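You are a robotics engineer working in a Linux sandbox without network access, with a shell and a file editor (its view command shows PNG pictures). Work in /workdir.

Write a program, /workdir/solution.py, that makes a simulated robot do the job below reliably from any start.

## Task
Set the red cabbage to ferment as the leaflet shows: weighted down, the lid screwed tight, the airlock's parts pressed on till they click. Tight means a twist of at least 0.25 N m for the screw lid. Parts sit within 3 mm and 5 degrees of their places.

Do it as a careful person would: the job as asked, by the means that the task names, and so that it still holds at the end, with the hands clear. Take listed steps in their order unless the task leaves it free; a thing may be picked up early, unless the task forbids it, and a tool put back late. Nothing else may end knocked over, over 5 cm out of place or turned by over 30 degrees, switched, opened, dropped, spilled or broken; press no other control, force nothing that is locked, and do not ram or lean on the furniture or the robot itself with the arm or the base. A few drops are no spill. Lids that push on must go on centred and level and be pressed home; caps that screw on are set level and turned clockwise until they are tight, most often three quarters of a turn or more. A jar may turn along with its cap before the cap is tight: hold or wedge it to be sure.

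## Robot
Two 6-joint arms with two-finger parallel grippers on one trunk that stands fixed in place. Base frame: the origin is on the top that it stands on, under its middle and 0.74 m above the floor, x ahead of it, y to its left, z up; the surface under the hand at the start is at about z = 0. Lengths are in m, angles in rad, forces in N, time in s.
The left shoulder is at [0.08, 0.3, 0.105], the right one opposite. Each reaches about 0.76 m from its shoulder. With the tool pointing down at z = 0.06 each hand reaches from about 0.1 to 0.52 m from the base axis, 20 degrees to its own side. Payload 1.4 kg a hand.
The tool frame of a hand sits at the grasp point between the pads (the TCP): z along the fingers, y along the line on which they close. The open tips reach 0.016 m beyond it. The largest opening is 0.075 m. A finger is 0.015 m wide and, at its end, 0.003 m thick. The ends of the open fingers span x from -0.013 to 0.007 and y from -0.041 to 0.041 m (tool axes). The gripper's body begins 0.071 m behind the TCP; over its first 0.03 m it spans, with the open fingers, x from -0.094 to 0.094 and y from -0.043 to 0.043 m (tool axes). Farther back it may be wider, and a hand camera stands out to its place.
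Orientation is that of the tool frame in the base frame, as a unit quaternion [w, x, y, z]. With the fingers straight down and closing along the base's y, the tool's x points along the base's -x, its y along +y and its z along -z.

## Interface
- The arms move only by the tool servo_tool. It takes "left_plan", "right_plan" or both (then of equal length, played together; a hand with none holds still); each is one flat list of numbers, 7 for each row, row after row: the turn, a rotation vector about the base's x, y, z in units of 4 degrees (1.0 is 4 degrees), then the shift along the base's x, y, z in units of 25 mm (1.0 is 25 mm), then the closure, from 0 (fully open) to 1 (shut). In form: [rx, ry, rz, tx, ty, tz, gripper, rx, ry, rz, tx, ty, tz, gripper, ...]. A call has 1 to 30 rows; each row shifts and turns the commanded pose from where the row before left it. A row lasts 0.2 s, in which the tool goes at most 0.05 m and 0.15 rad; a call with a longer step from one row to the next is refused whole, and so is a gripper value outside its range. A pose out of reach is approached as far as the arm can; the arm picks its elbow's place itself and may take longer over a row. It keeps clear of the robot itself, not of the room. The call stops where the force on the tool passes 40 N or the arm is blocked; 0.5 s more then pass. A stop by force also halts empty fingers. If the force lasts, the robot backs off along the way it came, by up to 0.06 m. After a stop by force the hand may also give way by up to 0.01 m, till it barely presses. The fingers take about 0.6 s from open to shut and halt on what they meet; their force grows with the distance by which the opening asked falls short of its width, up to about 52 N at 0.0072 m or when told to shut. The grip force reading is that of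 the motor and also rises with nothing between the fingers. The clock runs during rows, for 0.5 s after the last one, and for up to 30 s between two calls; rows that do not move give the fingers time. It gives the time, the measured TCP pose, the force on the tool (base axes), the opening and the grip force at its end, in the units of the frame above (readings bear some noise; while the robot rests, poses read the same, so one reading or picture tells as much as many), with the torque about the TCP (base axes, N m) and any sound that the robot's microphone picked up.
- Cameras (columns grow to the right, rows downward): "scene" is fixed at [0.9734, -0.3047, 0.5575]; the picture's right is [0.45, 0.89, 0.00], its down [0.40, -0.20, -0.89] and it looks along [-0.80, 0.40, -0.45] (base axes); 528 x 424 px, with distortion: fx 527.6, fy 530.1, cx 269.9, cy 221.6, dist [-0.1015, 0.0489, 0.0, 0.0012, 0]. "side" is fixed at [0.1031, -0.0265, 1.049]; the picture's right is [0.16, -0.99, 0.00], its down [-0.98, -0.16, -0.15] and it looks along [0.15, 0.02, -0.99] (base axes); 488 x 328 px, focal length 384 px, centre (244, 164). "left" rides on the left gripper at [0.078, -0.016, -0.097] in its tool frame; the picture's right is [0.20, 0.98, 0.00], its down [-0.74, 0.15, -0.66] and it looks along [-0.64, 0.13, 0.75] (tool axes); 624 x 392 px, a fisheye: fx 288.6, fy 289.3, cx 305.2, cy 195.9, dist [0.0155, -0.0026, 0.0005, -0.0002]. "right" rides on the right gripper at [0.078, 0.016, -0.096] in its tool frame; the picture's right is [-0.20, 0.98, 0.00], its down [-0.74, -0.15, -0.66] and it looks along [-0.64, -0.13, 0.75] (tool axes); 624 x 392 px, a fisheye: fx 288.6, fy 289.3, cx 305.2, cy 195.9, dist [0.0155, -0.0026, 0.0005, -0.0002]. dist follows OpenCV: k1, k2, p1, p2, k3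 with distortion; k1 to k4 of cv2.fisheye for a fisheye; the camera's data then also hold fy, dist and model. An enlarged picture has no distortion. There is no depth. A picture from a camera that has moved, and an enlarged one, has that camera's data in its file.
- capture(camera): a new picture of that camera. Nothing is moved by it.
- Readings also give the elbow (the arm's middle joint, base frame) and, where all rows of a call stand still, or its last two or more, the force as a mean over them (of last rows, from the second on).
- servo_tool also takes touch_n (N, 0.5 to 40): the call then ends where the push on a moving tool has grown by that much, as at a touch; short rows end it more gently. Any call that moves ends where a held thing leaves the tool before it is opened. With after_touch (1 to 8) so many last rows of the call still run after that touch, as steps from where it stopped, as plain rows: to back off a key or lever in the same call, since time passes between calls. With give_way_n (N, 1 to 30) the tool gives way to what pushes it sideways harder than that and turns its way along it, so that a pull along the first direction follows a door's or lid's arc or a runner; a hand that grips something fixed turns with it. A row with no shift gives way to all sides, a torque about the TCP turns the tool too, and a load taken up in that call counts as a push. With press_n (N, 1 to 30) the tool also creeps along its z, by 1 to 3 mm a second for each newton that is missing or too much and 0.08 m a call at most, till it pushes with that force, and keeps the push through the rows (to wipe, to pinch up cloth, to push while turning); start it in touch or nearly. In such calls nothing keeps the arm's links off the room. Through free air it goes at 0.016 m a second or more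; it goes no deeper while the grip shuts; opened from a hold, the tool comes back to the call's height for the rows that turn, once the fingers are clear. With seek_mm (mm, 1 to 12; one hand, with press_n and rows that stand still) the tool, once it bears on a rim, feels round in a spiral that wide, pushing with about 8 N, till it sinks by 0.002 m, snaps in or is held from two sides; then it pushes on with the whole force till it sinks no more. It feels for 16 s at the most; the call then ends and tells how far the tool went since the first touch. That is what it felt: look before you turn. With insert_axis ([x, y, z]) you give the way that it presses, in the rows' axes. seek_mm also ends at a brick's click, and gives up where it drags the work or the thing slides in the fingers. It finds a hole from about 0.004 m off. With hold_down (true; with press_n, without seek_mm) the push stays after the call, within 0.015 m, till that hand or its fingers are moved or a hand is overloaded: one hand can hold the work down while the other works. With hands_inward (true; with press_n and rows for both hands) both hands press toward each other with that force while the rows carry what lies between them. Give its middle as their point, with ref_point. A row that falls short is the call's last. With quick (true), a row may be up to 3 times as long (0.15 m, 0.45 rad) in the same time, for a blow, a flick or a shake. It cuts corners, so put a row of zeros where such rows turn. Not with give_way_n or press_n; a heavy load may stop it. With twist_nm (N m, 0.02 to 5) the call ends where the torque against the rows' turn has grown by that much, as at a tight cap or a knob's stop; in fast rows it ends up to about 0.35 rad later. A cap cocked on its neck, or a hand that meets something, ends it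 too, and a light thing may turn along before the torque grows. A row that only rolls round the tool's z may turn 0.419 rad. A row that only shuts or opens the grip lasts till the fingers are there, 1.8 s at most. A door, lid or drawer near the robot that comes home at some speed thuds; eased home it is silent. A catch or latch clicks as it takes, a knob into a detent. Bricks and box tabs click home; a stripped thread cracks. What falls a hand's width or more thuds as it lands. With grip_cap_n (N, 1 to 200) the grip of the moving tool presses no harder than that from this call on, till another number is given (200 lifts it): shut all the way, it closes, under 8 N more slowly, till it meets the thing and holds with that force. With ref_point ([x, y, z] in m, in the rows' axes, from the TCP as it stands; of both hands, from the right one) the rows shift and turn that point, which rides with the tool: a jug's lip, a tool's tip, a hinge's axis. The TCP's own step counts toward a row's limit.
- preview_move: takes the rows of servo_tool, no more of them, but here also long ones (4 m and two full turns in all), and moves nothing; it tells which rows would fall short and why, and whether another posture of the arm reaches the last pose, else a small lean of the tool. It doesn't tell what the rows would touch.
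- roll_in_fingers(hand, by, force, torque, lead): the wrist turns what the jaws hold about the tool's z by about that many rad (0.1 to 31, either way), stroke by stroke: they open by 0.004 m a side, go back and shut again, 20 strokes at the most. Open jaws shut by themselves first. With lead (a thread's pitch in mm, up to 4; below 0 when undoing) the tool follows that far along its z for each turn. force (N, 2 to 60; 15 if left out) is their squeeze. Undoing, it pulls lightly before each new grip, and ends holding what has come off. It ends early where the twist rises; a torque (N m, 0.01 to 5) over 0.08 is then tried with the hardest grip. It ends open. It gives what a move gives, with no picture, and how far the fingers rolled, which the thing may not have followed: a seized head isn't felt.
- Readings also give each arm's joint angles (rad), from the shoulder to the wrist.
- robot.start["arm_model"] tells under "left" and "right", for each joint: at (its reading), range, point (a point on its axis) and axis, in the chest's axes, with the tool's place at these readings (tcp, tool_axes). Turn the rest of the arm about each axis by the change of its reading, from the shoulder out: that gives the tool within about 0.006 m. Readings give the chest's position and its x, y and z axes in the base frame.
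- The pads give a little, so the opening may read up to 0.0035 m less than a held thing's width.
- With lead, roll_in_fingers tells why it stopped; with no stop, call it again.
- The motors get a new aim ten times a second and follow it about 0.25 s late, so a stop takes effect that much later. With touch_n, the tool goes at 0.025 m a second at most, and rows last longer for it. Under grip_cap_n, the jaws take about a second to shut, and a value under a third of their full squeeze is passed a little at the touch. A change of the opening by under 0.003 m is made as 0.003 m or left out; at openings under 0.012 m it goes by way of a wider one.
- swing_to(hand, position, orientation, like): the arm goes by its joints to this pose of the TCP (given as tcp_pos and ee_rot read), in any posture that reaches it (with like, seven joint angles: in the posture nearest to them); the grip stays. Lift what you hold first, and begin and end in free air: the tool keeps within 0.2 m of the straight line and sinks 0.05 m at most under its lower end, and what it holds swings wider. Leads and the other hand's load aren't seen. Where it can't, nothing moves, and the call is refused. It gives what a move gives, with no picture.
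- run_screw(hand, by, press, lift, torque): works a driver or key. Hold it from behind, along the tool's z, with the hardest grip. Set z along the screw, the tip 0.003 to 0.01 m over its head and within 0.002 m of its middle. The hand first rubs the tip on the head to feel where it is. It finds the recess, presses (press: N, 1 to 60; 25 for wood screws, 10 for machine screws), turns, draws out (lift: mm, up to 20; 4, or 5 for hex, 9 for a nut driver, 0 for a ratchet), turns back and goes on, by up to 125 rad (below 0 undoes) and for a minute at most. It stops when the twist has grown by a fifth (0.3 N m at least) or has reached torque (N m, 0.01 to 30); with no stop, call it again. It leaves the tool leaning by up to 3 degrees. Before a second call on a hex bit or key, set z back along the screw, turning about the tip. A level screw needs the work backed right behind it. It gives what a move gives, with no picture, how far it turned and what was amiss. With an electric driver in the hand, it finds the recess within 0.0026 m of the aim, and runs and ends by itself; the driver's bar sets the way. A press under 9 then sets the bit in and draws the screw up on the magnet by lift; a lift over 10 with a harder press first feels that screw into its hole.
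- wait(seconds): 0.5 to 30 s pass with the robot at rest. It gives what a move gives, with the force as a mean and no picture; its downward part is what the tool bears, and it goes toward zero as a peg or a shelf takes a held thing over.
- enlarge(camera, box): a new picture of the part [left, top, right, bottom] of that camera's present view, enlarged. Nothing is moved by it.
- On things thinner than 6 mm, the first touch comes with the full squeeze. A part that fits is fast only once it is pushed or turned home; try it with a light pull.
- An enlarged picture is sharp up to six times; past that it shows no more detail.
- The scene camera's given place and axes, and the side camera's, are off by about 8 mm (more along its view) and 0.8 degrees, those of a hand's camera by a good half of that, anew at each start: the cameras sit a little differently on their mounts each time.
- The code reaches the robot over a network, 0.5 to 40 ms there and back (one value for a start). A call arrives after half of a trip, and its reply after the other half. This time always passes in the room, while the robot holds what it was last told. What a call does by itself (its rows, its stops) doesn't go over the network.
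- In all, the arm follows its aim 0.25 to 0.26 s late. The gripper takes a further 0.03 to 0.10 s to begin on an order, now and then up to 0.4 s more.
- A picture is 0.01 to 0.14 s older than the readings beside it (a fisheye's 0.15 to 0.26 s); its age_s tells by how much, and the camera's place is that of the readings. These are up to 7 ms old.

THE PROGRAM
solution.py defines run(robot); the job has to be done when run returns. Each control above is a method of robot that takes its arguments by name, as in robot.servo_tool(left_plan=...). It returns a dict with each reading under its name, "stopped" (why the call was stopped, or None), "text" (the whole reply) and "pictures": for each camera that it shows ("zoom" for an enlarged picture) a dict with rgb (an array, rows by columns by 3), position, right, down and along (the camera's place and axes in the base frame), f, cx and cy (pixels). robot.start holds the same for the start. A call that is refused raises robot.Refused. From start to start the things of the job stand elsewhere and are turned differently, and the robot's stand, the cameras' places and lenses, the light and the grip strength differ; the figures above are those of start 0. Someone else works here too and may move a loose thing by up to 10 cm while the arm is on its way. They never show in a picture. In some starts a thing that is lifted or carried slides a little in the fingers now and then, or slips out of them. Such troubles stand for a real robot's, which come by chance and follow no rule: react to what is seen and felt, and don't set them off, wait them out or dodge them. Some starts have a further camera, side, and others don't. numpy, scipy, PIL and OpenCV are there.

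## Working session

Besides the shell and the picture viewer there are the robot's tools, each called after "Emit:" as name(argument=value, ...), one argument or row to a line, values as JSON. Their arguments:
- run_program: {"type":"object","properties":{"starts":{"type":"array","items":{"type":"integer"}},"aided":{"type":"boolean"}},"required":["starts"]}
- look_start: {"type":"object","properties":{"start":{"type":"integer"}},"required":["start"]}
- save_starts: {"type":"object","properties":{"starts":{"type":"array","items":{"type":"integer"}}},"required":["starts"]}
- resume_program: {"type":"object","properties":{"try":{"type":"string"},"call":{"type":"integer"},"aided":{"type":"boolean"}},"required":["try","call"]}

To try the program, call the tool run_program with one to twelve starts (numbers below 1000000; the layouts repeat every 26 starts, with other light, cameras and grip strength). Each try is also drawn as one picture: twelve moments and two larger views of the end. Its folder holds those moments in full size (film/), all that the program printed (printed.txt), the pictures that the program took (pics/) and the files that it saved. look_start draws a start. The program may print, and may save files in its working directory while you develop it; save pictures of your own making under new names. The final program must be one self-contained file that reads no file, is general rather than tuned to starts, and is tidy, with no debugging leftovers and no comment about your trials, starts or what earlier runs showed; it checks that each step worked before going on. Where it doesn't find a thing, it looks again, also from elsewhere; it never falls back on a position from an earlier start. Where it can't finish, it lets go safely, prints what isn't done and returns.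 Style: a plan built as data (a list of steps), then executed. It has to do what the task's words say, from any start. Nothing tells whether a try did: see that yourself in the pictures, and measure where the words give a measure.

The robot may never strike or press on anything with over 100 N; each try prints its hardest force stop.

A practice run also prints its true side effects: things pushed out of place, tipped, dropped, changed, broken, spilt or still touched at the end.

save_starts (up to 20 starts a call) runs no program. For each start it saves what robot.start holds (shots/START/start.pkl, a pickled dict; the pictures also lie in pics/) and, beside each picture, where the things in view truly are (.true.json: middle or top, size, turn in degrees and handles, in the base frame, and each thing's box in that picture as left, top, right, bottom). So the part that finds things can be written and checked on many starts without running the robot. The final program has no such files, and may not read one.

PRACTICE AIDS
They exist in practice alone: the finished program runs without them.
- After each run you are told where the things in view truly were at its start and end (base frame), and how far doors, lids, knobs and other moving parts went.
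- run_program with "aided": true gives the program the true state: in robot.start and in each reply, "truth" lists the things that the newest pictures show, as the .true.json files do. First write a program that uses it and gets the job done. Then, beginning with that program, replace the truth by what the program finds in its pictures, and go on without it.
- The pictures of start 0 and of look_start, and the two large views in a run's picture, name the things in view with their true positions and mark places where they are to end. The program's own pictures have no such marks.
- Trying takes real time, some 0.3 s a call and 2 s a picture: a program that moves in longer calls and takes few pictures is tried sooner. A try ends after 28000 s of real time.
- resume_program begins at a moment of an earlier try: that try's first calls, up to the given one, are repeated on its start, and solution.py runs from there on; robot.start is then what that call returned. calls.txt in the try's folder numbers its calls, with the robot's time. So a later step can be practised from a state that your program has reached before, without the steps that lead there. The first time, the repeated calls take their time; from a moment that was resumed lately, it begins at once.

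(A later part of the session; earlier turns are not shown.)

```bash
cd /workdir && cat src/b_vision.py src/d_world.py
```

```text
# ---------------------------------------------------------------- shapes and pictures

class Revolved:
    """A solid of revolution about its z axis."""

    def __init__(self, kind):
        self.solid = np.array(kind.solid) * MM
        self.lines = [self.solid] + [np.array(line) * MM for line in kind.clear]
        corners = np.unique(np.vstack(self.lines), axis=0)
        self.radius, self.height = corners.max(axis=0)
        self.size = max(self.radius, self.height / 2)
        wide, high = (corners > np.array([self.radius, self.height]) - 3.5 * MM).T
        self.shoulders = {(self.radius, corners[wide, 1].max()), (corners[high, 0].max(), self.height)}

    def edges(self, eye, spacing):
        """Points and tangents on its rims and on its outline as seen from eye."""
        rows = []
        bearing, away = np.arctan2(eye[1], eye[0]), np.hypot(eye[0], eye[1]) + 1e-9
        for line in self.lines:
            for r, z in np.unique(line[line[:, 0] > 0], axis=0):
                a = np.linspace(0, 2 * np.pi, int(np.clip(6.3 * r / spacing, 10, 400)), False)
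                cos, sin = np.cos(a), np.sin(a)
                rows.append(np.c_[r * cos, r * sin, z + 0 * a, -sin, cos, 0 * a])
            for (r0, z0), (r1, z1) in zip(line, line[1:]):
                count = int(abs(z1 - z0) * away / np.linalg.norm(eye) / spacing)
                graze = (r0 + (r1 - r0) * (eye[2] - z0) / (z1 - z0)) / away if count else 1
                if abs(graze) < 1:
                    for a in bearing + np.arccos(graze) * np.array([-1, 1]):
                        out = np.array([np.cos(a), np.sin(a), 0])
                        rows.append(segment(r0 * out + z0 * UP, r1 * out + z1 * UP, count))
        return np.hsplit(np.vstack(rows), 2)

    def hides(self, points, eye):
        x, y, z = points.T
        dx, dy, dz = unit(eye - points).T
        hidden = np.zeros(len(points), bool)
        for (r0, z0), (r1, z1) in zip(self.solid, self.solid[1:]):
            if z0 == z1:
                t = (z0 - z) / (dz + 1e-12)
                r = np.hypot(x + t * dx, y + t * dy)
                hidden |= (t > 0.6 * MM) & ((r - r0) * (r - r1) < 0)
                continue
            slope = (r1 - r0) / (z1 - z0)
            r, dr = r0 + slope * (z - z0), slope * dz
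            a, b = dx * dx + dy * dy - dr * dr + 1e-12, x * dx + y * dy - r * dr
            square = b * b - a * (x * x + y * y - r * r)
            for t in (np.outer([-1, 1], np.sqrt(np.abs(square))) - b) / a:
                height = z + t * dz
                hidden |= (square > 0) & (t > 0.6 * MM) & ((height - z0) * (height - z1) < 0)
        return hidden


class Fingers:
    """The two fingers at some opening, in the tool's frame."""
    OUTLINE = MM * np.array([(6.8, 22.8, -59.5), (8.6, 20.9, -51), (8.2, 6.3, -15.2),
                             (7.8, 1.7, 12.1), (6.5, -0.5, 13), (-5, -0.9, 11.3),
                             (-43.8, 0.9, -33.5)])
    SECTIONS = [[(x, y, z) for x in (back, 9.5) for y in (-1, thick)]
                for back, thick, z in ((-5, 3, 14), (-30, 7.5, -15), (-70, 27, -60))]
    HULLS = [ConvexHull(MM * np.array(a + b)).equations for a, b in zip(SECTIONS, SECTIONS[1:])]
    height = 0.0

    def __init__(self, opening):
        self.half = np.array([0, opening / 2, 0])

    def edges(self, eye, spacing):
        rows = []
        for side in (-1, 1):
            corners = (self.OUTLINE + self.half) * [1, side, 1]
            for a, b in zip(corners, corners[1:]):
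                rows.append(segment(a, b, int(1.5 * np.linalg.norm(b - a) / spacing) + 2))
        return np.hsplit(np.vstack(rows), 2)

    def hides(self, points, eye):
        hidden = np.zeros(len(points), bool)
        for mirror in ([1, 1, 1], [1, -1, 1]):
            for planes in self.HULLS:
                outside = (points * mirror - self.half) @ planes[:, :3].T + planes[:, 3]
                rate = ((eye - points) * mirror) @ planes[:, :3].T + 1e-12
                enter = np.where(rate < 0, -outside / rate, 0).max(axis=1, initial=0)
                leave = np.where(rate > 0, -outside / rate, 1).min(axis=1, initial=1)
                hidden |= enter < leave
        return hidden


def segment(a, b, count):
    share = (np.arange(count)[:, None] + 0.5) / count
    return np.c_[a + share * (b - a), np.tile(unit(b - a), (count, 1))]


@dataclass
class Match:
    """How a shape has to move to lie on a picture's edges."""
    twist: np.ndarray
    information: np.ndarray
    support: float = 0.0


class View:
    """An enlarged picture from a hand's camera. Poses are given in the camera's frame."""
    DIRECTIONS = 12
    FEWEST_POINTS = 25
    LENIENCE = 1.6   # the search goes this much farther than the doubt suggests

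    def __init__(self, picture):
        self.f = picture["f"]
        self.centre = np.array([picture["cx"], picture["cy"]]) - 0.5
        self.image = cv2.GaussianBlur(np.asarray(picture["rgb"], np.float32), (0, 0), 0.8)
        self.size = np.array(self.image.shape[1::-1])
        self.maps = {}

    def project(self, points):
        return self.centre + self.f * points[..., :2] / np.maximum(points[..., 2:], MM)

    def shows(self, points):
        pixels = self.project(points)
        return ((pixels > 4) & (pixels < self.size - 5)).all(axis=-1)

    def motion(self, points, pivot):
        """Pixels that each point moves per unit of twist about pivot."""
        shift = np.zeros((len(points), 2, 3))
        shift[:, 0, 0] = shift[:, 1, 1] = 1
        shift[:, :, 2] = -points[:, :2] / points[:, 2:]
        shift *= self.f / points[:, 2, None, None]
        return np.concatenate([shift, np.cross((points - pivot)[:, None], shift)], axis=2)

    def outline(self, shape, pose, screens=(), spacing=5):
        """Visible edge points of a shape, with their normals in the picture."""
        distance = np.linalg.norm(pose.outer(shape.height * UP))
        points, tangents = shape.edges(pose.inverse().p, spacing * distance / self.f)
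        points, tangents = pose.outer(points), tangents @ pose.R.T
        keep = np.flatnonzero(self.shows(points))
        for screen, place in [(shape, pose), *screens][isinstance(shape, Fingers):]:
            keep = keep[~screen.hides(place.inner(points[keep]), place.inverse().p)]
        points = points[keep]
        along = unit(self.project(points + 1e-4 * tangents[keep]) - self.project(points))
        return points, along[:, ::-1] * [-1, 1]

    @staticmethod
    def strength(gradient, brightness):
        return gradient ** 2 / (gradient ** 2 + (0.02 * (brightness + 40)) ** 2)

    def edges_across(self, pixels, normals, reach):
        """Offsets and strengths of the edges met along each normal."""
        steps = np.arange(-reach - 2, reach + 3)
        lines = pixels[:, None] + steps[:, None] * normals[:, None]
        aside = normals[:, None, ::-1] * [1, -1]
        colour = np.mean([cv2.remap(self.image, np.float32(lines + k * aside), None,
                                    cv2.INTER_LINEAR, borderMode=cv2.BORDER_REPLICATE)
                          for k in (-2, 0, 2)], axis=0)
        slope = np.linalg.norm(colour[:, 2:] - colour[:, :-2], axis=2) / 2
        before, here, after = slope[:, :-2], slope[:, 1:-1], slope[:, 2:]
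        peak = (here > before) & (here >= after)
        fine = peak * 0.5 * (before - after) / np.minimum(before - 2 * here + after, -1e-6)
        return steps[2:-2] + fine, peak * self.strength(here, colour[:, 2:-2].mean(axis=2))

    def edge_maps(self, slack):
        """Edge strength for each direction, widened by slack pixels."""
        if not self.maps:
            gx, gy = (cv2.Sobel(self.image, -1, k, 1 - k) / 8 for k in (1, 0))
            cos, sin = (gx * gx - gy * gy).sum(axis=2), 2 * (gx * gy).sum(axis=2)
            slope, angle = np.sqrt(np.hypot(cos, sin)), np.arctan2(sin, cos) / 2
            y, x = np.indices(slope.shape, dtype=np.float32)
            edge = self.strength(slope, self.image.mean(axis=2))
            for k in (-1, 1):
                edge *= slope >= cv2.remap(slope, x + k * np.cos(angle), y + k * np.sin(angle), 1)
            self.maps[0] = [np.float32(edge * np.clip(6 * np.cos(2 * (angle - a)) - 4.5, 0, 1))
                            for a in np.linspace(0, np.pi, self.DIRECTIONS, False, dtype="f")]
        if slack not in self.maps:
            box = np.ones((2 * slack + 1,) * 2, np.uint8)
            wide = np.array([cv2.blur(cv2.dilate(m, box), (2 * slack - 1,) * 2)
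                             for m in self.maps[0]])
            self.maps[slack] = wide - 0.5 * np.roll(wide, self.DIRECTIONS // 2, axis=0)
        return self.maps[slack]

    def rough_support(self, pixels, normals, slack):
        """Edge strength near each of several placings of one outline."""
        angle = np.arctan2(normals[:, 1], normals[:, 0])
        direction = np.round(angle * self.DIRECTIONS / np.pi).astype(int) % self.DIRECTIONS
        x, y = (np.clip(pixels[..., k] + 0.5, 0, self.size[k] - 1).astype(int) for k in (0, 1))
        return self.edge_maps(slack)[direction, y, x].mean(axis=-1)

    def match(self, shape, pose, covariance, screens=()):
        """The likeliest twist about the shape's origin, given the twist's covariance."""
        points, normals = self.outline(shape, pose, screens)
        if len(points) < self.FEWEST_POINTS:
            return Match(np.zeros(6), np.zeros((6, 6)))
        some = slice(None, None, len(points) // 200 + 1)
        root, prior = np.linalg.cholesky(covariance), np.linalg.inv(covariance)
        lenient = prior / self.LENIENCE ** 2
        seeds = self.seeds(points[some], normals[some], pose.p, self.LENIENCE * root)
        best = max((self.refine(shape, pose, lenient, screens, seed) for seed in seeds),
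                   key=lambda m: m.support - 0.004 * m.twist @ lenient @ m.twist)
        twist = np.linalg.solve(best.information + prior, (best.information + lenient) @ best.twist)
        return Match(twist, best.information, best.support)

    def seeds(self, points, normals, pivot, root, slack=4):
        """A few distinct twists that roughly fit, from a random search that narrows down."""
        pixels = np.float32(self.project(points))
        motion = self.motion(points, pivot) @ root
        across = np.einsum("ni,nij->nj", normals, motion)
        power, modes = np.linalg.eigh(across.T @ across / len(points))
        scale = np.sqrt(np.maximum(power, 1e-9))
        motion = np.float32(motion @ modes).reshape(-1, 6)

        def score(z):
            placings = pixels + (np.float32(z) @ motion.T).reshape(*z.shape[:-1], -1, 2)
            return self.rough_support(placings, normals, slack) - 0.003 * (z * z).sum(axis=-1)

        random = np.random.default_rng(0)
        z = random.normal(size=(int(np.clip(8 * power[-1], 300, 9000)), 6))
        z *= np.where(scale > 0.4 * scale[-1], 1.3, 0.8)
        scores = score(z)
        for keep, stride in ((80, 1.2), (50, 0.8), (40, 0.5), (30, 0.3)):
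            jitter = random.normal(size=(keep, 30, 6)) * np.minimum(stride * slack / scale, 0.7)
            jitter[:, 0] = 0
            brood = z[np.argsort(-scores)[:keep], None] + jitter
            scores = score(brood)
            z, scores = brood[np.arange(keep), scores.argmax(axis=1)], scores.max(axis=1)
        chosen = [np.zeros(6)]
        for candidate in z[np.argsort(-scores)]:
            if all(np.linalg.norm((candidate - c) * scale) > 0.6 * slack for c in chosen):
                chosen.append(candidate)
        return [root @ modes @ c for c in chosen[:5]]

    def refine(self, shape, pose, prior, screens, twist):
        for width in (3, 2, 1.2, 0.8):
            moved = pose.moved(twist)
            points, normals = self.outline(shape, moved, screens)
            if len(points) < self.FEWEST_POINTS:
                return Match(twist, np.zeros((6, 6)))
            offsets, strengths = self.edges_across(self.project(points), normals, int(3 * width + 2))
            rows = np.einsum("ni,nij->nj", normals, self.motion(points, moved.p))
            change = np.zeros(6)
            for _ in range(8):
                miss = offsets - (rows @ change)[:, None]
                pull = strengths * np.exp(-0.5 * (miss / width) ** 2)
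                total = pull.sum(axis=1)
                aim = (pull * offsets).sum(axis=1) / (total + 1e-9)
                weight = 0.3 * total / (total + 0.25) / width ** 2
                information = rows.T @ (rows * weight[:, None])
                change = np.linalg.solve(information + prior,
                                         rows.T @ (weight * aim) - prior @ twist)
            twist = twist + change
        return Match(twist, information, self.support(shape, pose.moved(twist), screens))

    def support(self, shape, pose, screens):
        """The share of the outline that has an edge under it, beyond what chance would give."""
        points, normals = self.outline(shape, pose, screens)
        if len(points) < self.FEWEST_POINTS:
            return 0.0
        pixels = self.project(points)
        outward = np.sign(((pixels - pixels.mean(axis=0)) * normals).sum(axis=1, keepdims=True))
        offsets, strengths = self.edges_across(pixels, normals * outward, 20)

        def share(aside):
            return (strengths * np.exp(-0.5 * ((offsets - aside) / 1.2) ** 2)).max(axis=1).mean()

        chance = np.median([share(aside) for aside in range(6, 20, 2)])
        return (share(0) - chance) / (1 - chance)

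    def has_hue(self, points, hue):
        x, y = np.moveaxis(np.clip(self.project(points), 0, self.size - 1).astype(int), -1, 0)
        hsv = cv2.cvtColor(self.image[y, x].reshape(-1, 1, 3) / 255, cv2.COLOR_RGB2HSV)[:, 0]
        fits = ((hsv[:, 0] - hue[0]) % 360 < hue[1] - hue[0]) & (hsv[:, 1] > 0.2)
        return fits.reshape(x.shape)


# ---------------------------------------------------------------- where things truly are

class Part:
    def __init__(self, name):
        self.name = name
        self.kind = KINDS[name.split()[0]]
        self.shape = Revolved(self.kind)
        self.pose = None      # in the holder's tool frame while held; None until found
        self.holder = None
        self.grasp = None
        self.taken_from = None
        self.tried = []       # the tool's axes in earlier attempts to take it
        self.fitted = name == "jar"   # it belongs to the assembly

    def opening(self, gap=9):
        return min((self.kind.grip_width + 2 * gap) * MM, FULL_OPENING)


class World:
    """A Kalman filter over the arms' errors, the cameras' mounts and the parts' poses."""
    PLAY = spread(1.2 * MM, 1.2 * MM, 0.3 * DEG, 0.3 * DEG)   # what no model of an arm tells
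    SLIDE = np.diag([1.5 * MM, 0.5 * MM, 1.5 * MM, 1.5 * DEG, 3 * DEG, 1.5 * DEG]) ** 2
    PUSH = spread(2.5 * MM, 0.2 * MM)
    DROP = spread(MM, 2 * MM, 1.5 * DEG)
    LEAST_SUPPORT = 0.33
    CLEAR_SUPPORT = 0.42
    SIGHT = 0.48   # farther off, the parts are too small to be told apart

    def __init__(self, arms):
        self.arms = arms
        self.parts = {name: Part(name) for name in ["jar"] + [step.part for step in PLAN]}
        blocks = {name: np.zeros(6) for name in self.parts}
        for arm in arms:
            blocks[arm.name, "errors"] = np.ones(arm.error_modes(arm.joints).shape[1])
            blocks[arm.name, "mount"] = np.diag(spread(4.5 * MM, 5 * MM, 0.4 * DEG, 0.4 * DEG))
            blocks[arm.name, "play"] = np.diag(self.PLAY)
        ends = np.cumsum([len(block) for block in blocks.values()])
        self.at = {key: slice(end - len(blocks[key]), end) for key, end in zip(blocks, ends)}
        self.covariance = np.diag(np.concatenate(list(blocks.values())))
        self.state = np.zeros(ends[-1])
        self.last_joints = {arm.name: arm.joints for arm in arms}
        self.sockets = {}        # places of the block, known from the parts that stood in it
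        self.middle = None       # where the jar first stood
        self.stack = {}          # the assembly's poses on the jar while the jar is missing

    def partner(self, arm):
        return next(other for other in self.arms if other is not arm)

    def error(self, arm, joints):
        modelled = arm.error_modes(joints) @ self.state[self.at[arm.name, "errors"]]
        return modelled + self.memory(arm, joints) * self.state[self.at[arm.name, "play"]]

    def memory(self, arm, joints):
        """How much of the play that was last seen still holds in another posture."""
        return np.exp(-np.linalg.norm(joints - self.last_joints[arm.name]) / 0.8)

    def tool(self, arm):
        return arm.reading.moved(self.error(arm, arm.joints))

    def camera(self, arm):
        return self.tool(arm) @ arm.mount.moved(self.state[self.at[arm.name, "mount"]], np.zeros(3))

    def reading_for(self, arm, tool):
        """What the motors have to read for the tool to be truly there."""
        reading = tool
        for _ in range(2):
            reading = tool.moved(-self.error(arm, arm.solve(reading)[0]))
        return reading

    def pose(self, part):
        return self.tool(part.holder) @ part.pose if part.holder else part.pose

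    def load(self, arm):
        return next((part for part in self.known() if part.holder is arm), None)

    def known(self):
        return [part for part in self.parts.values() if part.pose is not None]

    def missing(self):
        return [part for part in self.parts.values() if part.pose is None and part not in self.stack]

    def assembly(self):
        return [part for part in self.known() if part.fitted]

    def put(self, part, pose, covariance, holder=None, base=None):
        """Starts a part's estimate anew; on a base it shares that base's uncertainty."""
        part.pose, part.holder = pose, holder
        part.fitted = base is not None or part.name == "jar"
        own, P = self.at[part.name], self.covariance
        P[own] = P[self.at[base.name]] if base else 0
        P[:, own] = P[:, self.at[base.name]] if base else 0
        P[own, own] += covariance

    def forget(self, part):
        """A part is no longer where it was. The assembly goes missing as a whole."""
        jar = self.parts["jar"]
        lost = self.assembly() if part.fitted else [part]
        self.stack.update({p: p.pose + -jar.pose.p for p in lost if p.fitted and p is not jar})
        for each in lost:
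            each.pose = each.holder = None

    def welcome(self, part):
        """Takes in a part that was just found, with all that its place tells."""
        if part.kind.rest:
            self.sockets[part] = part.pose.p
        if part.name == "jar":
            while self.stack:
                rider, pose = self.stack.popitem()
                self.put(rider, pose + part.pose.p, spread(0.5 * MM, 0.5 * MM), base=part)
            self.middle = self.middle or part.pose

    def loosen(self, parts, covariance):
        """The parts may have moved together."""
        for a in parts:
            for b in parts:
                self.covariance[self.at[a.name], self.at[b.name]] += covariance

    def unsettle(self, part, scale=1.0):
        """The part may have slid in the fingers, or been pushed where it stands."""
        if part.holder:
            lever = transfer(part.pose.p - PADS)
            self.loosen([part], scale ** 2 * lever @ self.SLIDE @ lever.T)
        else:
            self.loosen(self.assembly() if part.fitted else [part], scale ** 2 * self.PUSH)

    def strain(self, arm):
        """The arm bears on something, and bends in a way that its motors do not read."""
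        play = self.at[arm.name, "play"]
        self.covariance[play, play] += 3 * self.PLAY

    def photograph(self, arm, points):
        for each in self.arms:
            kept, play = 0.9 * self.memory(each, each.joints), self.at[each.name, "play"]
            self.state[play] *= kept
            self.covariance[play] *= kept
            self.covariance[:, play] *= kept
            self.covariance[play, play] += (1 - kept ** 2) * self.PLAY
            self.last_joints[each.name] = each.joints
        return arm.photograph(self.camera(arm).inner(points))

    def tool_rows(self, arm, pivot):
        rows = np.zeros((6, len(self.state)))
        lever = transfer(pivot - arm.reading.p)
        rows[:, self.at[arm.name, "errors"]] = lever @ arm.error_modes(arm.joints)
        rows[:, self.at[arm.name, "play"]] = lever
        return rows

    def screens(self, arm, but):
        """All that may hide a part from the arm's camera, in that camera's frame."""
        things = [(part.shape, self.pose(part)) for part in self.known() if part is not but]
        things += [(Fingers(each.opening), self.tool(each)) for each in self.arms]
        back = self.camera(arm).inverse()
        return [(shape, back @ pose) for shape, pose in things if back.outer(pose.p)[2] > 0]

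    def compare(self, arm, view, part):
        """Fits a part in a view. Gives the match and what ties it to the filter's state."""
        pose, camera, tool = self.pose(part), self.camera(arm), self.tool(arm)
        rows = -self.tool_rows(arm, pose.p)
        rows[:, self.at[arm.name, "mount"]] = -transfer(pose.p - tool.p, tool.R)
        rows[:, self.at[part.name]] = np.eye(6)
        if part.holder:
            rows += self.tool_rows(part.holder, pose.p)
            rows[:, self.at[part.name]] = transfer(np.zeros(3), self.tool(part.holder).R)
        rows = transfer(np.zeros(3), camera.R.T) @ rows
        seen = camera.inverse() @ pose
        bias = spread(0.2 * MM, 0.2 * MM, *[0.2 * MM / part.shape.size + 0.1 * DEG] * 2)
        bias[:3, :3] += np.outer(seen.p, seen.p) * (0.15 * MM / part.shape.radius) ** 2
        from_middle = transfer(-seen.axis * part.shape.height / 2)
        doubt = rows @ self.covariance @ rows.T + from_middle @ bias @ from_middle.T
        return view.match(part.shape, seen, doubt, self.screens(arm, part)), rows, doubt

    def absorb(self, match, rows, doubt):
        link = self.covariance @ rows.T
        self.state += link @ np.linalg.solve(doubt, match.twist)
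        gain = match.information @ np.linalg.inv(np.eye(6) + doubt @ match.information)
        self.covariance -= link @ ((gain + gain.T) / 2) @ link.T
        for part in self.parts.values():
            if part.pose is not None:
                part.pose = part.pose.moved(self.state[self.at[part.name]])
            self.state[self.at[part.name]] = 0

    def observe(self, arm, view, part, least=LEAST_SUPPORT):
        match, rows, doubt = self.compare(arm, view, part)
        surprise = match.twist @ np.linalg.solve(doubt, match.twist)
        if match.support < least * part.kind.plain or surprise > 20:
            return False
        self.absorb(match, rows, doubt)
        return True

    def in_plain_view(self, arm, view, part):
        seen = self.camera(arm).inverse() @ self.pose(part)
        points = surround(seen, part.shape.radius, 0.5 * part.shape.height, part.shape.height)
        visible = view.shows(points) & (np.linalg.norm(points, axis=1) < self.SIGHT)
        for screen, place in self.screens(arm, part):
            visible &= ~screen.hides(place.inner(points), place.inverse().p)
        return visible.mean() > 0.55

    def observe_fingers(self, arm, view):
        """Learns how the camera sits on its mount from where it sees its own fingers."""
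        seen = self.camera(arm).inverse() @ self.tool(arm)
        rows = np.zeros((6, len(self.state)))
        rows[:, self.at[arm.name, "mount"]] = -transfer(np.zeros(3), seen.R)
        doubt = rows @ self.covariance @ rows.T + spread(0.2 * MM, 0.3 * MM, 0.2 * DEG, 0.2 * DEG)
        match = view.match(Fingers(arm.opening), seen, doubt)
        if match.support > 0.55:
            self.absorb(match, rows, doubt)
            return True
        return False

    def candidates(self, arm, view, part, posture):
        """Places in the view where the part may rest in this posture, the likeliest first."""
        tile, pitch = 40 * MM, 2.5 * MM
        back, shape = self.camera(arm).inverse(), part.shape
        fingers = [(Fingers(arm.opening), back @ self.tool(arm))]
        ticks = np.arange(-tile / 2, tile / 2, pitch)
        shifts = np.array([(x, y, 0) for x in ticks for y in ticks])
        inside = interior(shape)
        found = []
        for x in np.arange(0.06, 0.62, tile):
            for y in np.arange(-0.44, 0.45, tile):
                pose = posture + [x, y, 0]
                seen = back @ pose
                middle = seen.outer(shape.height / 2 * UP)
                if not view.shows(middle) or np.linalg.norm(middle) > self.SIGHT:
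                    continue
                moves = (shifts @ back.R.T)[:, None]
                fit = self.is_free(part, pose.outer(shape.height / 2 * UP) + shifts)
                if part.kind.hue:
                    fit &= view.has_hue(seen.outer(inside) + moves, part.kind.hue).mean(axis=1) > 0.4
                if not fit.any():
                    continue
                points, normals = view.outline(shape, seen, fingers)
                if len(points) >= view.FEWEST_POINTS:
                    scores = view.rough_support(view.project(points + moves[fit]), normals, 2)
                    found.append((scores.max(), pose + shifts[fit][scores.argmax()]))
        return sorted(found, key=lambda item: -item[0])

    def is_free(self, part, places):
        free = np.ones(len(places), bool)
        for other in self.known():
            if other is not part and not other.holder:
                gap = np.linalg.norm((places - other.pose.p)[:, :2], axis=1)
                free &= gap > 0.8 * max(other.shape.radius, part.shape.radius)
        return free

    def discover(self, arm, view, part):
        """Looks for a part all over a view."""
        posture = Pose((BOARD_TOP + part.kind.rest * MM) * UP)
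        doubt_at_rest = spread(3 * MM, 0.4 * MM)
        trials = []
        for _, pose in self.candidates(arm, view, part, posture)[:3]:
            self.put(part, pose, doubt_at_rest)
            if self.in_plain_view(arm, view, part):
                trials.append((self.compare(arm, view, part)[0].support, pose))
        support, pose = max(trials, key=lambda trial: trial[0], default=(0, None))
        part.pose = None
        return pose if support > 0.4 * part.kind.plain else None


def interior(shape):
    """Points that lie well inside a shape's solid."""
    ring = (shape.solid[:, 0].min() + shape.solid[:, 0].max()) / 2
    return np.array([(ring * np.cos(a), ring * np.sin(a), share * shape.solid[:, 1].max())
                     for a in np.arange(8) * np.pi / 4 for share in (0.7, 0.9)])


def surround(pose, radius, low, high):
    """Points around a stretch of a pose's z axis."""
    return pose.outer([(radius * np.cos(a), radius * np.sin(a), z)
                       for a in np.arange(12) * np.pi / 6 for z in (low, high)])
```

```bash
cd /workdir && cat src/e_pilot.py src/f_lookout.py
```

```text
# ---------------------------------------------------------------- moving among the things

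class Pilot:
    """Takes the tools to true poses, clear of all that is known."""
    ROOM = 25 * MM   # a gap that is wide enough not to matter
    # Off the board other things may stand: direction (x, y), distance from the jar, and height.
    OUTSKIRTS = [(1, 0, 0.16, 0.06), (1, 0, 0.19, 0.13), (1, 0, 0.22, 0.27), (0, -1, 0.43, 0.12),
                 (0, 1, 0.52, 2.0)]

    def __init__(self, world):
        self.world = world

    def columns(self, but=()):
        """What stands in the way, as upright cylinders (x, y, radius, top)."""
        rows = [(0, 0, 2.0, BOARD_TOP), (0, 0, 0.06, 2.0)]
        rows += [(*arm.foot[:2], 0.052, 0.135) for arm in self.world.arms]
        rows += [(*place[:2], 33 * MM, BLOCK_TOP) for place in self.world.sockets.values()]
        for x, y, distance, top in self.OUTSKIRTS if self.world.middle else ():
            rows.append((*self.world.middle.p[:2] + (distance + 3) * np.array([x, y]), 3, top))
        for part in self.world.known():
            if not part.holder and part not in but:
                lean = np.hypot(*part.pose.axis[:2])
                for radius, height in part.shape.shoulders:
                    x, y, z = part.pose.outer(height * UP)
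                    rows.append((x, y, radius, z + radius * lean))
        return np.array(rows)

    def body(self, arm, joints, opening):
        """The arm as groups of spheres: fingers, hand, forearm and what it carries."""
        links = arm.links(joints)
        tool = links[-1].moved(self.world.error(arm, joints))
        groups = [*arm.spheres(tool, opening), beads(links[2].p, links[4].p, 0.045)]
        if part := self.world.load(arm):
            rims = surround(tool @ part.pose, part.shape.radius, 0, part.shape.height)
            groups.append(np.c_[rims, np.zeros(len(rims))])
        return groups, beads(links[1].p, links[2].p, 0.04)

    def gaps(self, arm, postures, opening, but=()):
        """For each posture, the gap between each group of spheres and each obstacle."""
        columns = self.columns(but)
        other = self.world.partner(arm)
        groups, upper_arm = self.body(other, other.joints, other.opening)
        partner = np.vstack([*groups, upper_arm])
        table = []
        for joints in postures:
            groups, upper_arm = self.body(arm, joints, opening)
            row = [sphere_gap(groups[1], upper_arm)]
            for spheres in groups:
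                row += [*(column_gaps(spheres, columns) - spheres[:, 3:]).min(axis=0)]
                row += [] if other in but else [sphere_gap(spheres, partner)]
            table.append(row)
        return np.array(table)

    def awkwardness(self, arm, tools, opening=FULL_OPENING, but=(), joint_room=0.2):
        """A cost for these tool poses: infinite where they are out of reach or would collide."""
        postures, rooms = zip(*(arm.solve(self.world.reading_for(arm, tool)) for tool in tools))
        if min(rooms) < 0:
            return np.inf
        gaps = self.gaps(arm, postures, opening, but).min(axis=0)
        if gaps.min() < -2 * MM:
            return np.inf
        return (np.maximum(0, 1 - np.r_[gaps / self.ROOM, min(rooms) / joint_room]) ** 2).sum()

    def obscurity(self, arm, tool, part):
        """The share of a part that other things hide from the camera of a hand in this pose."""
        rim = surround(part.pose, part.shape.radius, 0.7 * part.shape.height, part.shape.height)
        rays = np.linspace(rim, (tool @ arm.mount).p, 20)[1:]
        return (column_gaps(rays, self.columns([part])) < 0).any(axis=(0, 2)).mean()

    def route(self, arm, goal, opening):
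        """Postures that lead to the goal, no higher over the things than is needed."""
        ends = [arm.within_limits(arm.solve(pose)[0]) for pose in (arm.reading, goal)]
        needed = np.minimum(self.gaps(arm, ends, opening).min(axis=0) - MM, self.ROOM)
        routes = []
        for height in max(arm.reading.p[2], goal.p[2]) + np.arange(0, 0.34, 0.03):
            rise, fall = (arm.ascent(joints, min(height, 0.38)) for joints in ends)
            count = int(np.abs(fall[-1] - rise[-1]).max() / 0.07) + 2
            route = rise[:-1] + list(np.linspace(rise[-1], fall[-1], count)) + fall[-2::-1]
            routes.append(((self.gaps(arm, route, opening) - needed).min(), route))
            if routes[-1][0] >= 0:
                break
        spare, route = max(routes, key=lambda item: item[0])
        if spare < -0.7 * self.ROOM:
            raise Setback("no free way for the hand")
        return route

    def travel(self, arm, tool, opening=None):
        route = self.route(arm, self.world.reading_for(arm, tool), opening or arm.opening)
        if opening:
            arm.aim_opening(opening)
        arm.play([arm.links(joints)[-1] for joints in route[1:]], rest=2)
        if np.linalg.norm(arm.reading.p - arm.links(route[-1])[-1].p) > 30 * MM:
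            raise Setback("the hand did not get there")

    def rise(self, arm, height):
        postures = arm.ascent(arm.solve(arm.reading)[0], arm.reading.p[2] + height)
        arm.play([arm.links(joints)[-1] for joints in postures[1:]], pace=9 * MM, rest=1)

    def glide(self, arm, *tools, **options):
        return arm.play([self.world.reading_for(arm, tool) for tool in tools], **options)

    def settle(self, arm, tool, point=PADS, tolerance=0.7 * MM):
        """Works against the joints' friction until a point of the tool is where it should be."""
        for turn in range(6):
            now = self.world.tool(arm)
            place = now.outer(point)
            twist = np.r_[tool.outer(point) - place, now.twist_to(tool)[3:]]
            miss = np.linalg.norm(twist[:3] * [1, 1, 0.6])
            if miss > 4 * MM or np.linalg.norm(twist[3:]) > (1 + 0.3 * turn) * DEG:
                arm.play([arm.reading.moved(twist, place)], rest=1, pace=8 * MM)
            elif miss > tolerance:
                arm.nudge(twist[:3], place - now.p)
            else:
                return


def beads(a, b, radius):
    return np.c_[np.linspace(a, b, 7), np.full(7, radius)]


def column_gaps(points, columns):
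    aside = np.linalg.norm(points[..., None, :2] - columns[:, :2], axis=-1) - columns[:, 2]
    above = points[..., 2:3] - columns[:, 3]
    return np.where((aside > 0) & (above > 0), np.hypot(aside, above), np.maximum(aside, above))


def sphere_gap(some, others):
    between = np.linalg.norm(some[:, None, :3] - others[:, :3], axis=2)
    return (between - some[:, 3:] - others[:, 3]).min()


def cheapest(cost, middle, stride, count):
    """The least cost, and its angle, among angles around a preferred one."""
    turns = stride * np.arange(-count, count + 1)
    return min((cost(middle + turn) + 0.2 * turn ** 2, middle + turn) for turn in turns)


# ---------------------------------------------------------------- looking

class Lookout:
    """Decides which pictures to take, and from where."""
    # x, y toward the arm's own side, z, tilt and roll in degrees
    STATIONS = [(0.22, 0.26, 0.21, 20, 35), (0.22, 0.32, 0.20, 20, 100), (0.26, 0.13, 0.23, 18, 70),
                (0.27, 0.15, 0.23, 18, -100), (0.22, 0.32, 0.20, 20, -70), (0.36, 0.28, 0.20, 18, 20),
                (0.245, 0.45, 0.22, 22, 0)]
    WIDE = np.array([(-0.68, 0, 1), (0.68, 0, 1), (0, -0.8, 1), (0, 0.25, 1)])

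    def __init__(self, world, pilot):
        self.world, self.pilot = world, pilot

    def close_up(self, arm, parts):
        points = [surround(self.world.pose(part), part.shape.radius + 16 * MM, -10 * MM,
                           part.shape.height + 10 * MM) for part in parts]
        return self.world.photograph(arm, np.vstack(points))

    def track(self, arm, view, part):
        """Sees a part in a view, also if it has slid or been pushed a little."""
        if self.world.observe(arm, view, part):
            return True
        before = self.world.covariance.copy()
        self.world.strain(arm)
        self.world.unsettle(part, 4 if part.holder else 7)
        if self.world.observe(arm, view, part, World.CLEAR_SUPPORT):
            return True
        self.world.covariance = before
        return False

    def locate(self, arm, part):
        if not self.track(arm, self.close_up(arm, [part]), part):
            self.world.forget(part)
            raise Setback(f"the {part.name} is not where it was")

    def watch(self, arm, part, base):
        """Looks at a part and its base. Gives those that were seen."""
        view = self.close_up(arm, [part, base])
        order = [part, base] if part.holder is arm else [base, part]
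        return {each for each in order if self.track(arm, view, each)}

    def watch_with_both(self, worker, part, base):
        onlooker = self.world.partner(worker)
        self.stand_by(onlooker)
        return self.watch(onlooker, part, base) | self.watch(worker, part, base)

    def scan(self, arm):
        """Takes a wide picture, and looks in it for the parts that are missing."""
        world = self.world
        view = world.photograph(arm, world.camera(arm).outer(self.WIDE))
        world.observe_fingers(arm, view)
        for part in world.known():
            if world.in_plain_view(arm, view, part):
                world.observe(arm, view, part, 0.55)
        for part in sorted(world.missing(), key=lambda p: (not p.kind.hue, -p.shape.radius)):
            pose = world.discover(arm, view, part)
            if pose:
                world.put(part, pose, spread(8 * MM, 0.4 * MM))
                if world.observe(arm, self.close_up(arm, [part]), part, World.CLEAR_SUPPORT):
                    world.welcome(part)
                else:
                    part.pose = None

    def station(self, arm, number):
        x, y, z, tilt, roll = self.STATIONS[number]
        place = np.array([x, y * arm.side, z])
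        roll = rot([0, 0, arm.side * roll * DEG])
        return Pose(place, attitude(arm.heading(place), tilt * DEG) @ roll)

    def stand_by(self, arm):
        """Takes the idle hand to where it sees the jar's top across the other hand's view."""
        jar = self.world.parts["jar"].pose.p

        def post(heading):
            place = jar + [-0.19 * np.cos(heading), -0.19 * np.sin(heading), 0.23]
            outward = rot(10 * DEG * np.cross(unit(place - arm.foot - place[2] * UP), UP))
            return Pose(place, outward @ attitude(heading, 24 * DEG))

        def cost(heading):
            return self.pilot.awkwardness(arm, [post(heading)])

        tool = self.world.tool(arm)
        nearest = post(np.arctan2(jar[1] - tool.p[1], jar[0] - tool.p[0]))
        if np.linalg.norm(tool.twist_to(nearest) * np.repeat([1, 0.2], 3)) > 40 * MM:
            _, heading = cheapest(cost, arm.heading(jar) - arm.side * 10 * DEG, 10 * DEG, 5)
            self.pilot.travel(arm, post(heading), FULL_OPENING)

    def make_way(self, arm, part):
        """Takes the idle hand to where it does not hinder the other one in fetching a part."""
        if np.linalg.norm(part.pose.p - arm.foot) < 0.3:
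            self.pilot.travel(arm, self.station(arm, -1))
        else:
            self.stand_by(arm)

    def search(self, first, needed):
        """Goes from station to station, beginning with this arm, while a needed part is missing."""
        if all(part.pose for part in needed):
            return
        for number in range(len(self.STATIONS)):
            for arm in (first, self.world.partner(first)):
                if not self.world.missing():
                    return
                station = self.station(arm, number)
                if self.pilot.awkwardness(arm, [station]) < 3:
                    self.pilot.travel(arm, station, None if self.world.load(arm) else FULL_OPENING)
                    self.scan(arm)
        for part in needed:
            if not part.pose:
                raise Setback(f"the {part.name} is nowhere to be seen")
```

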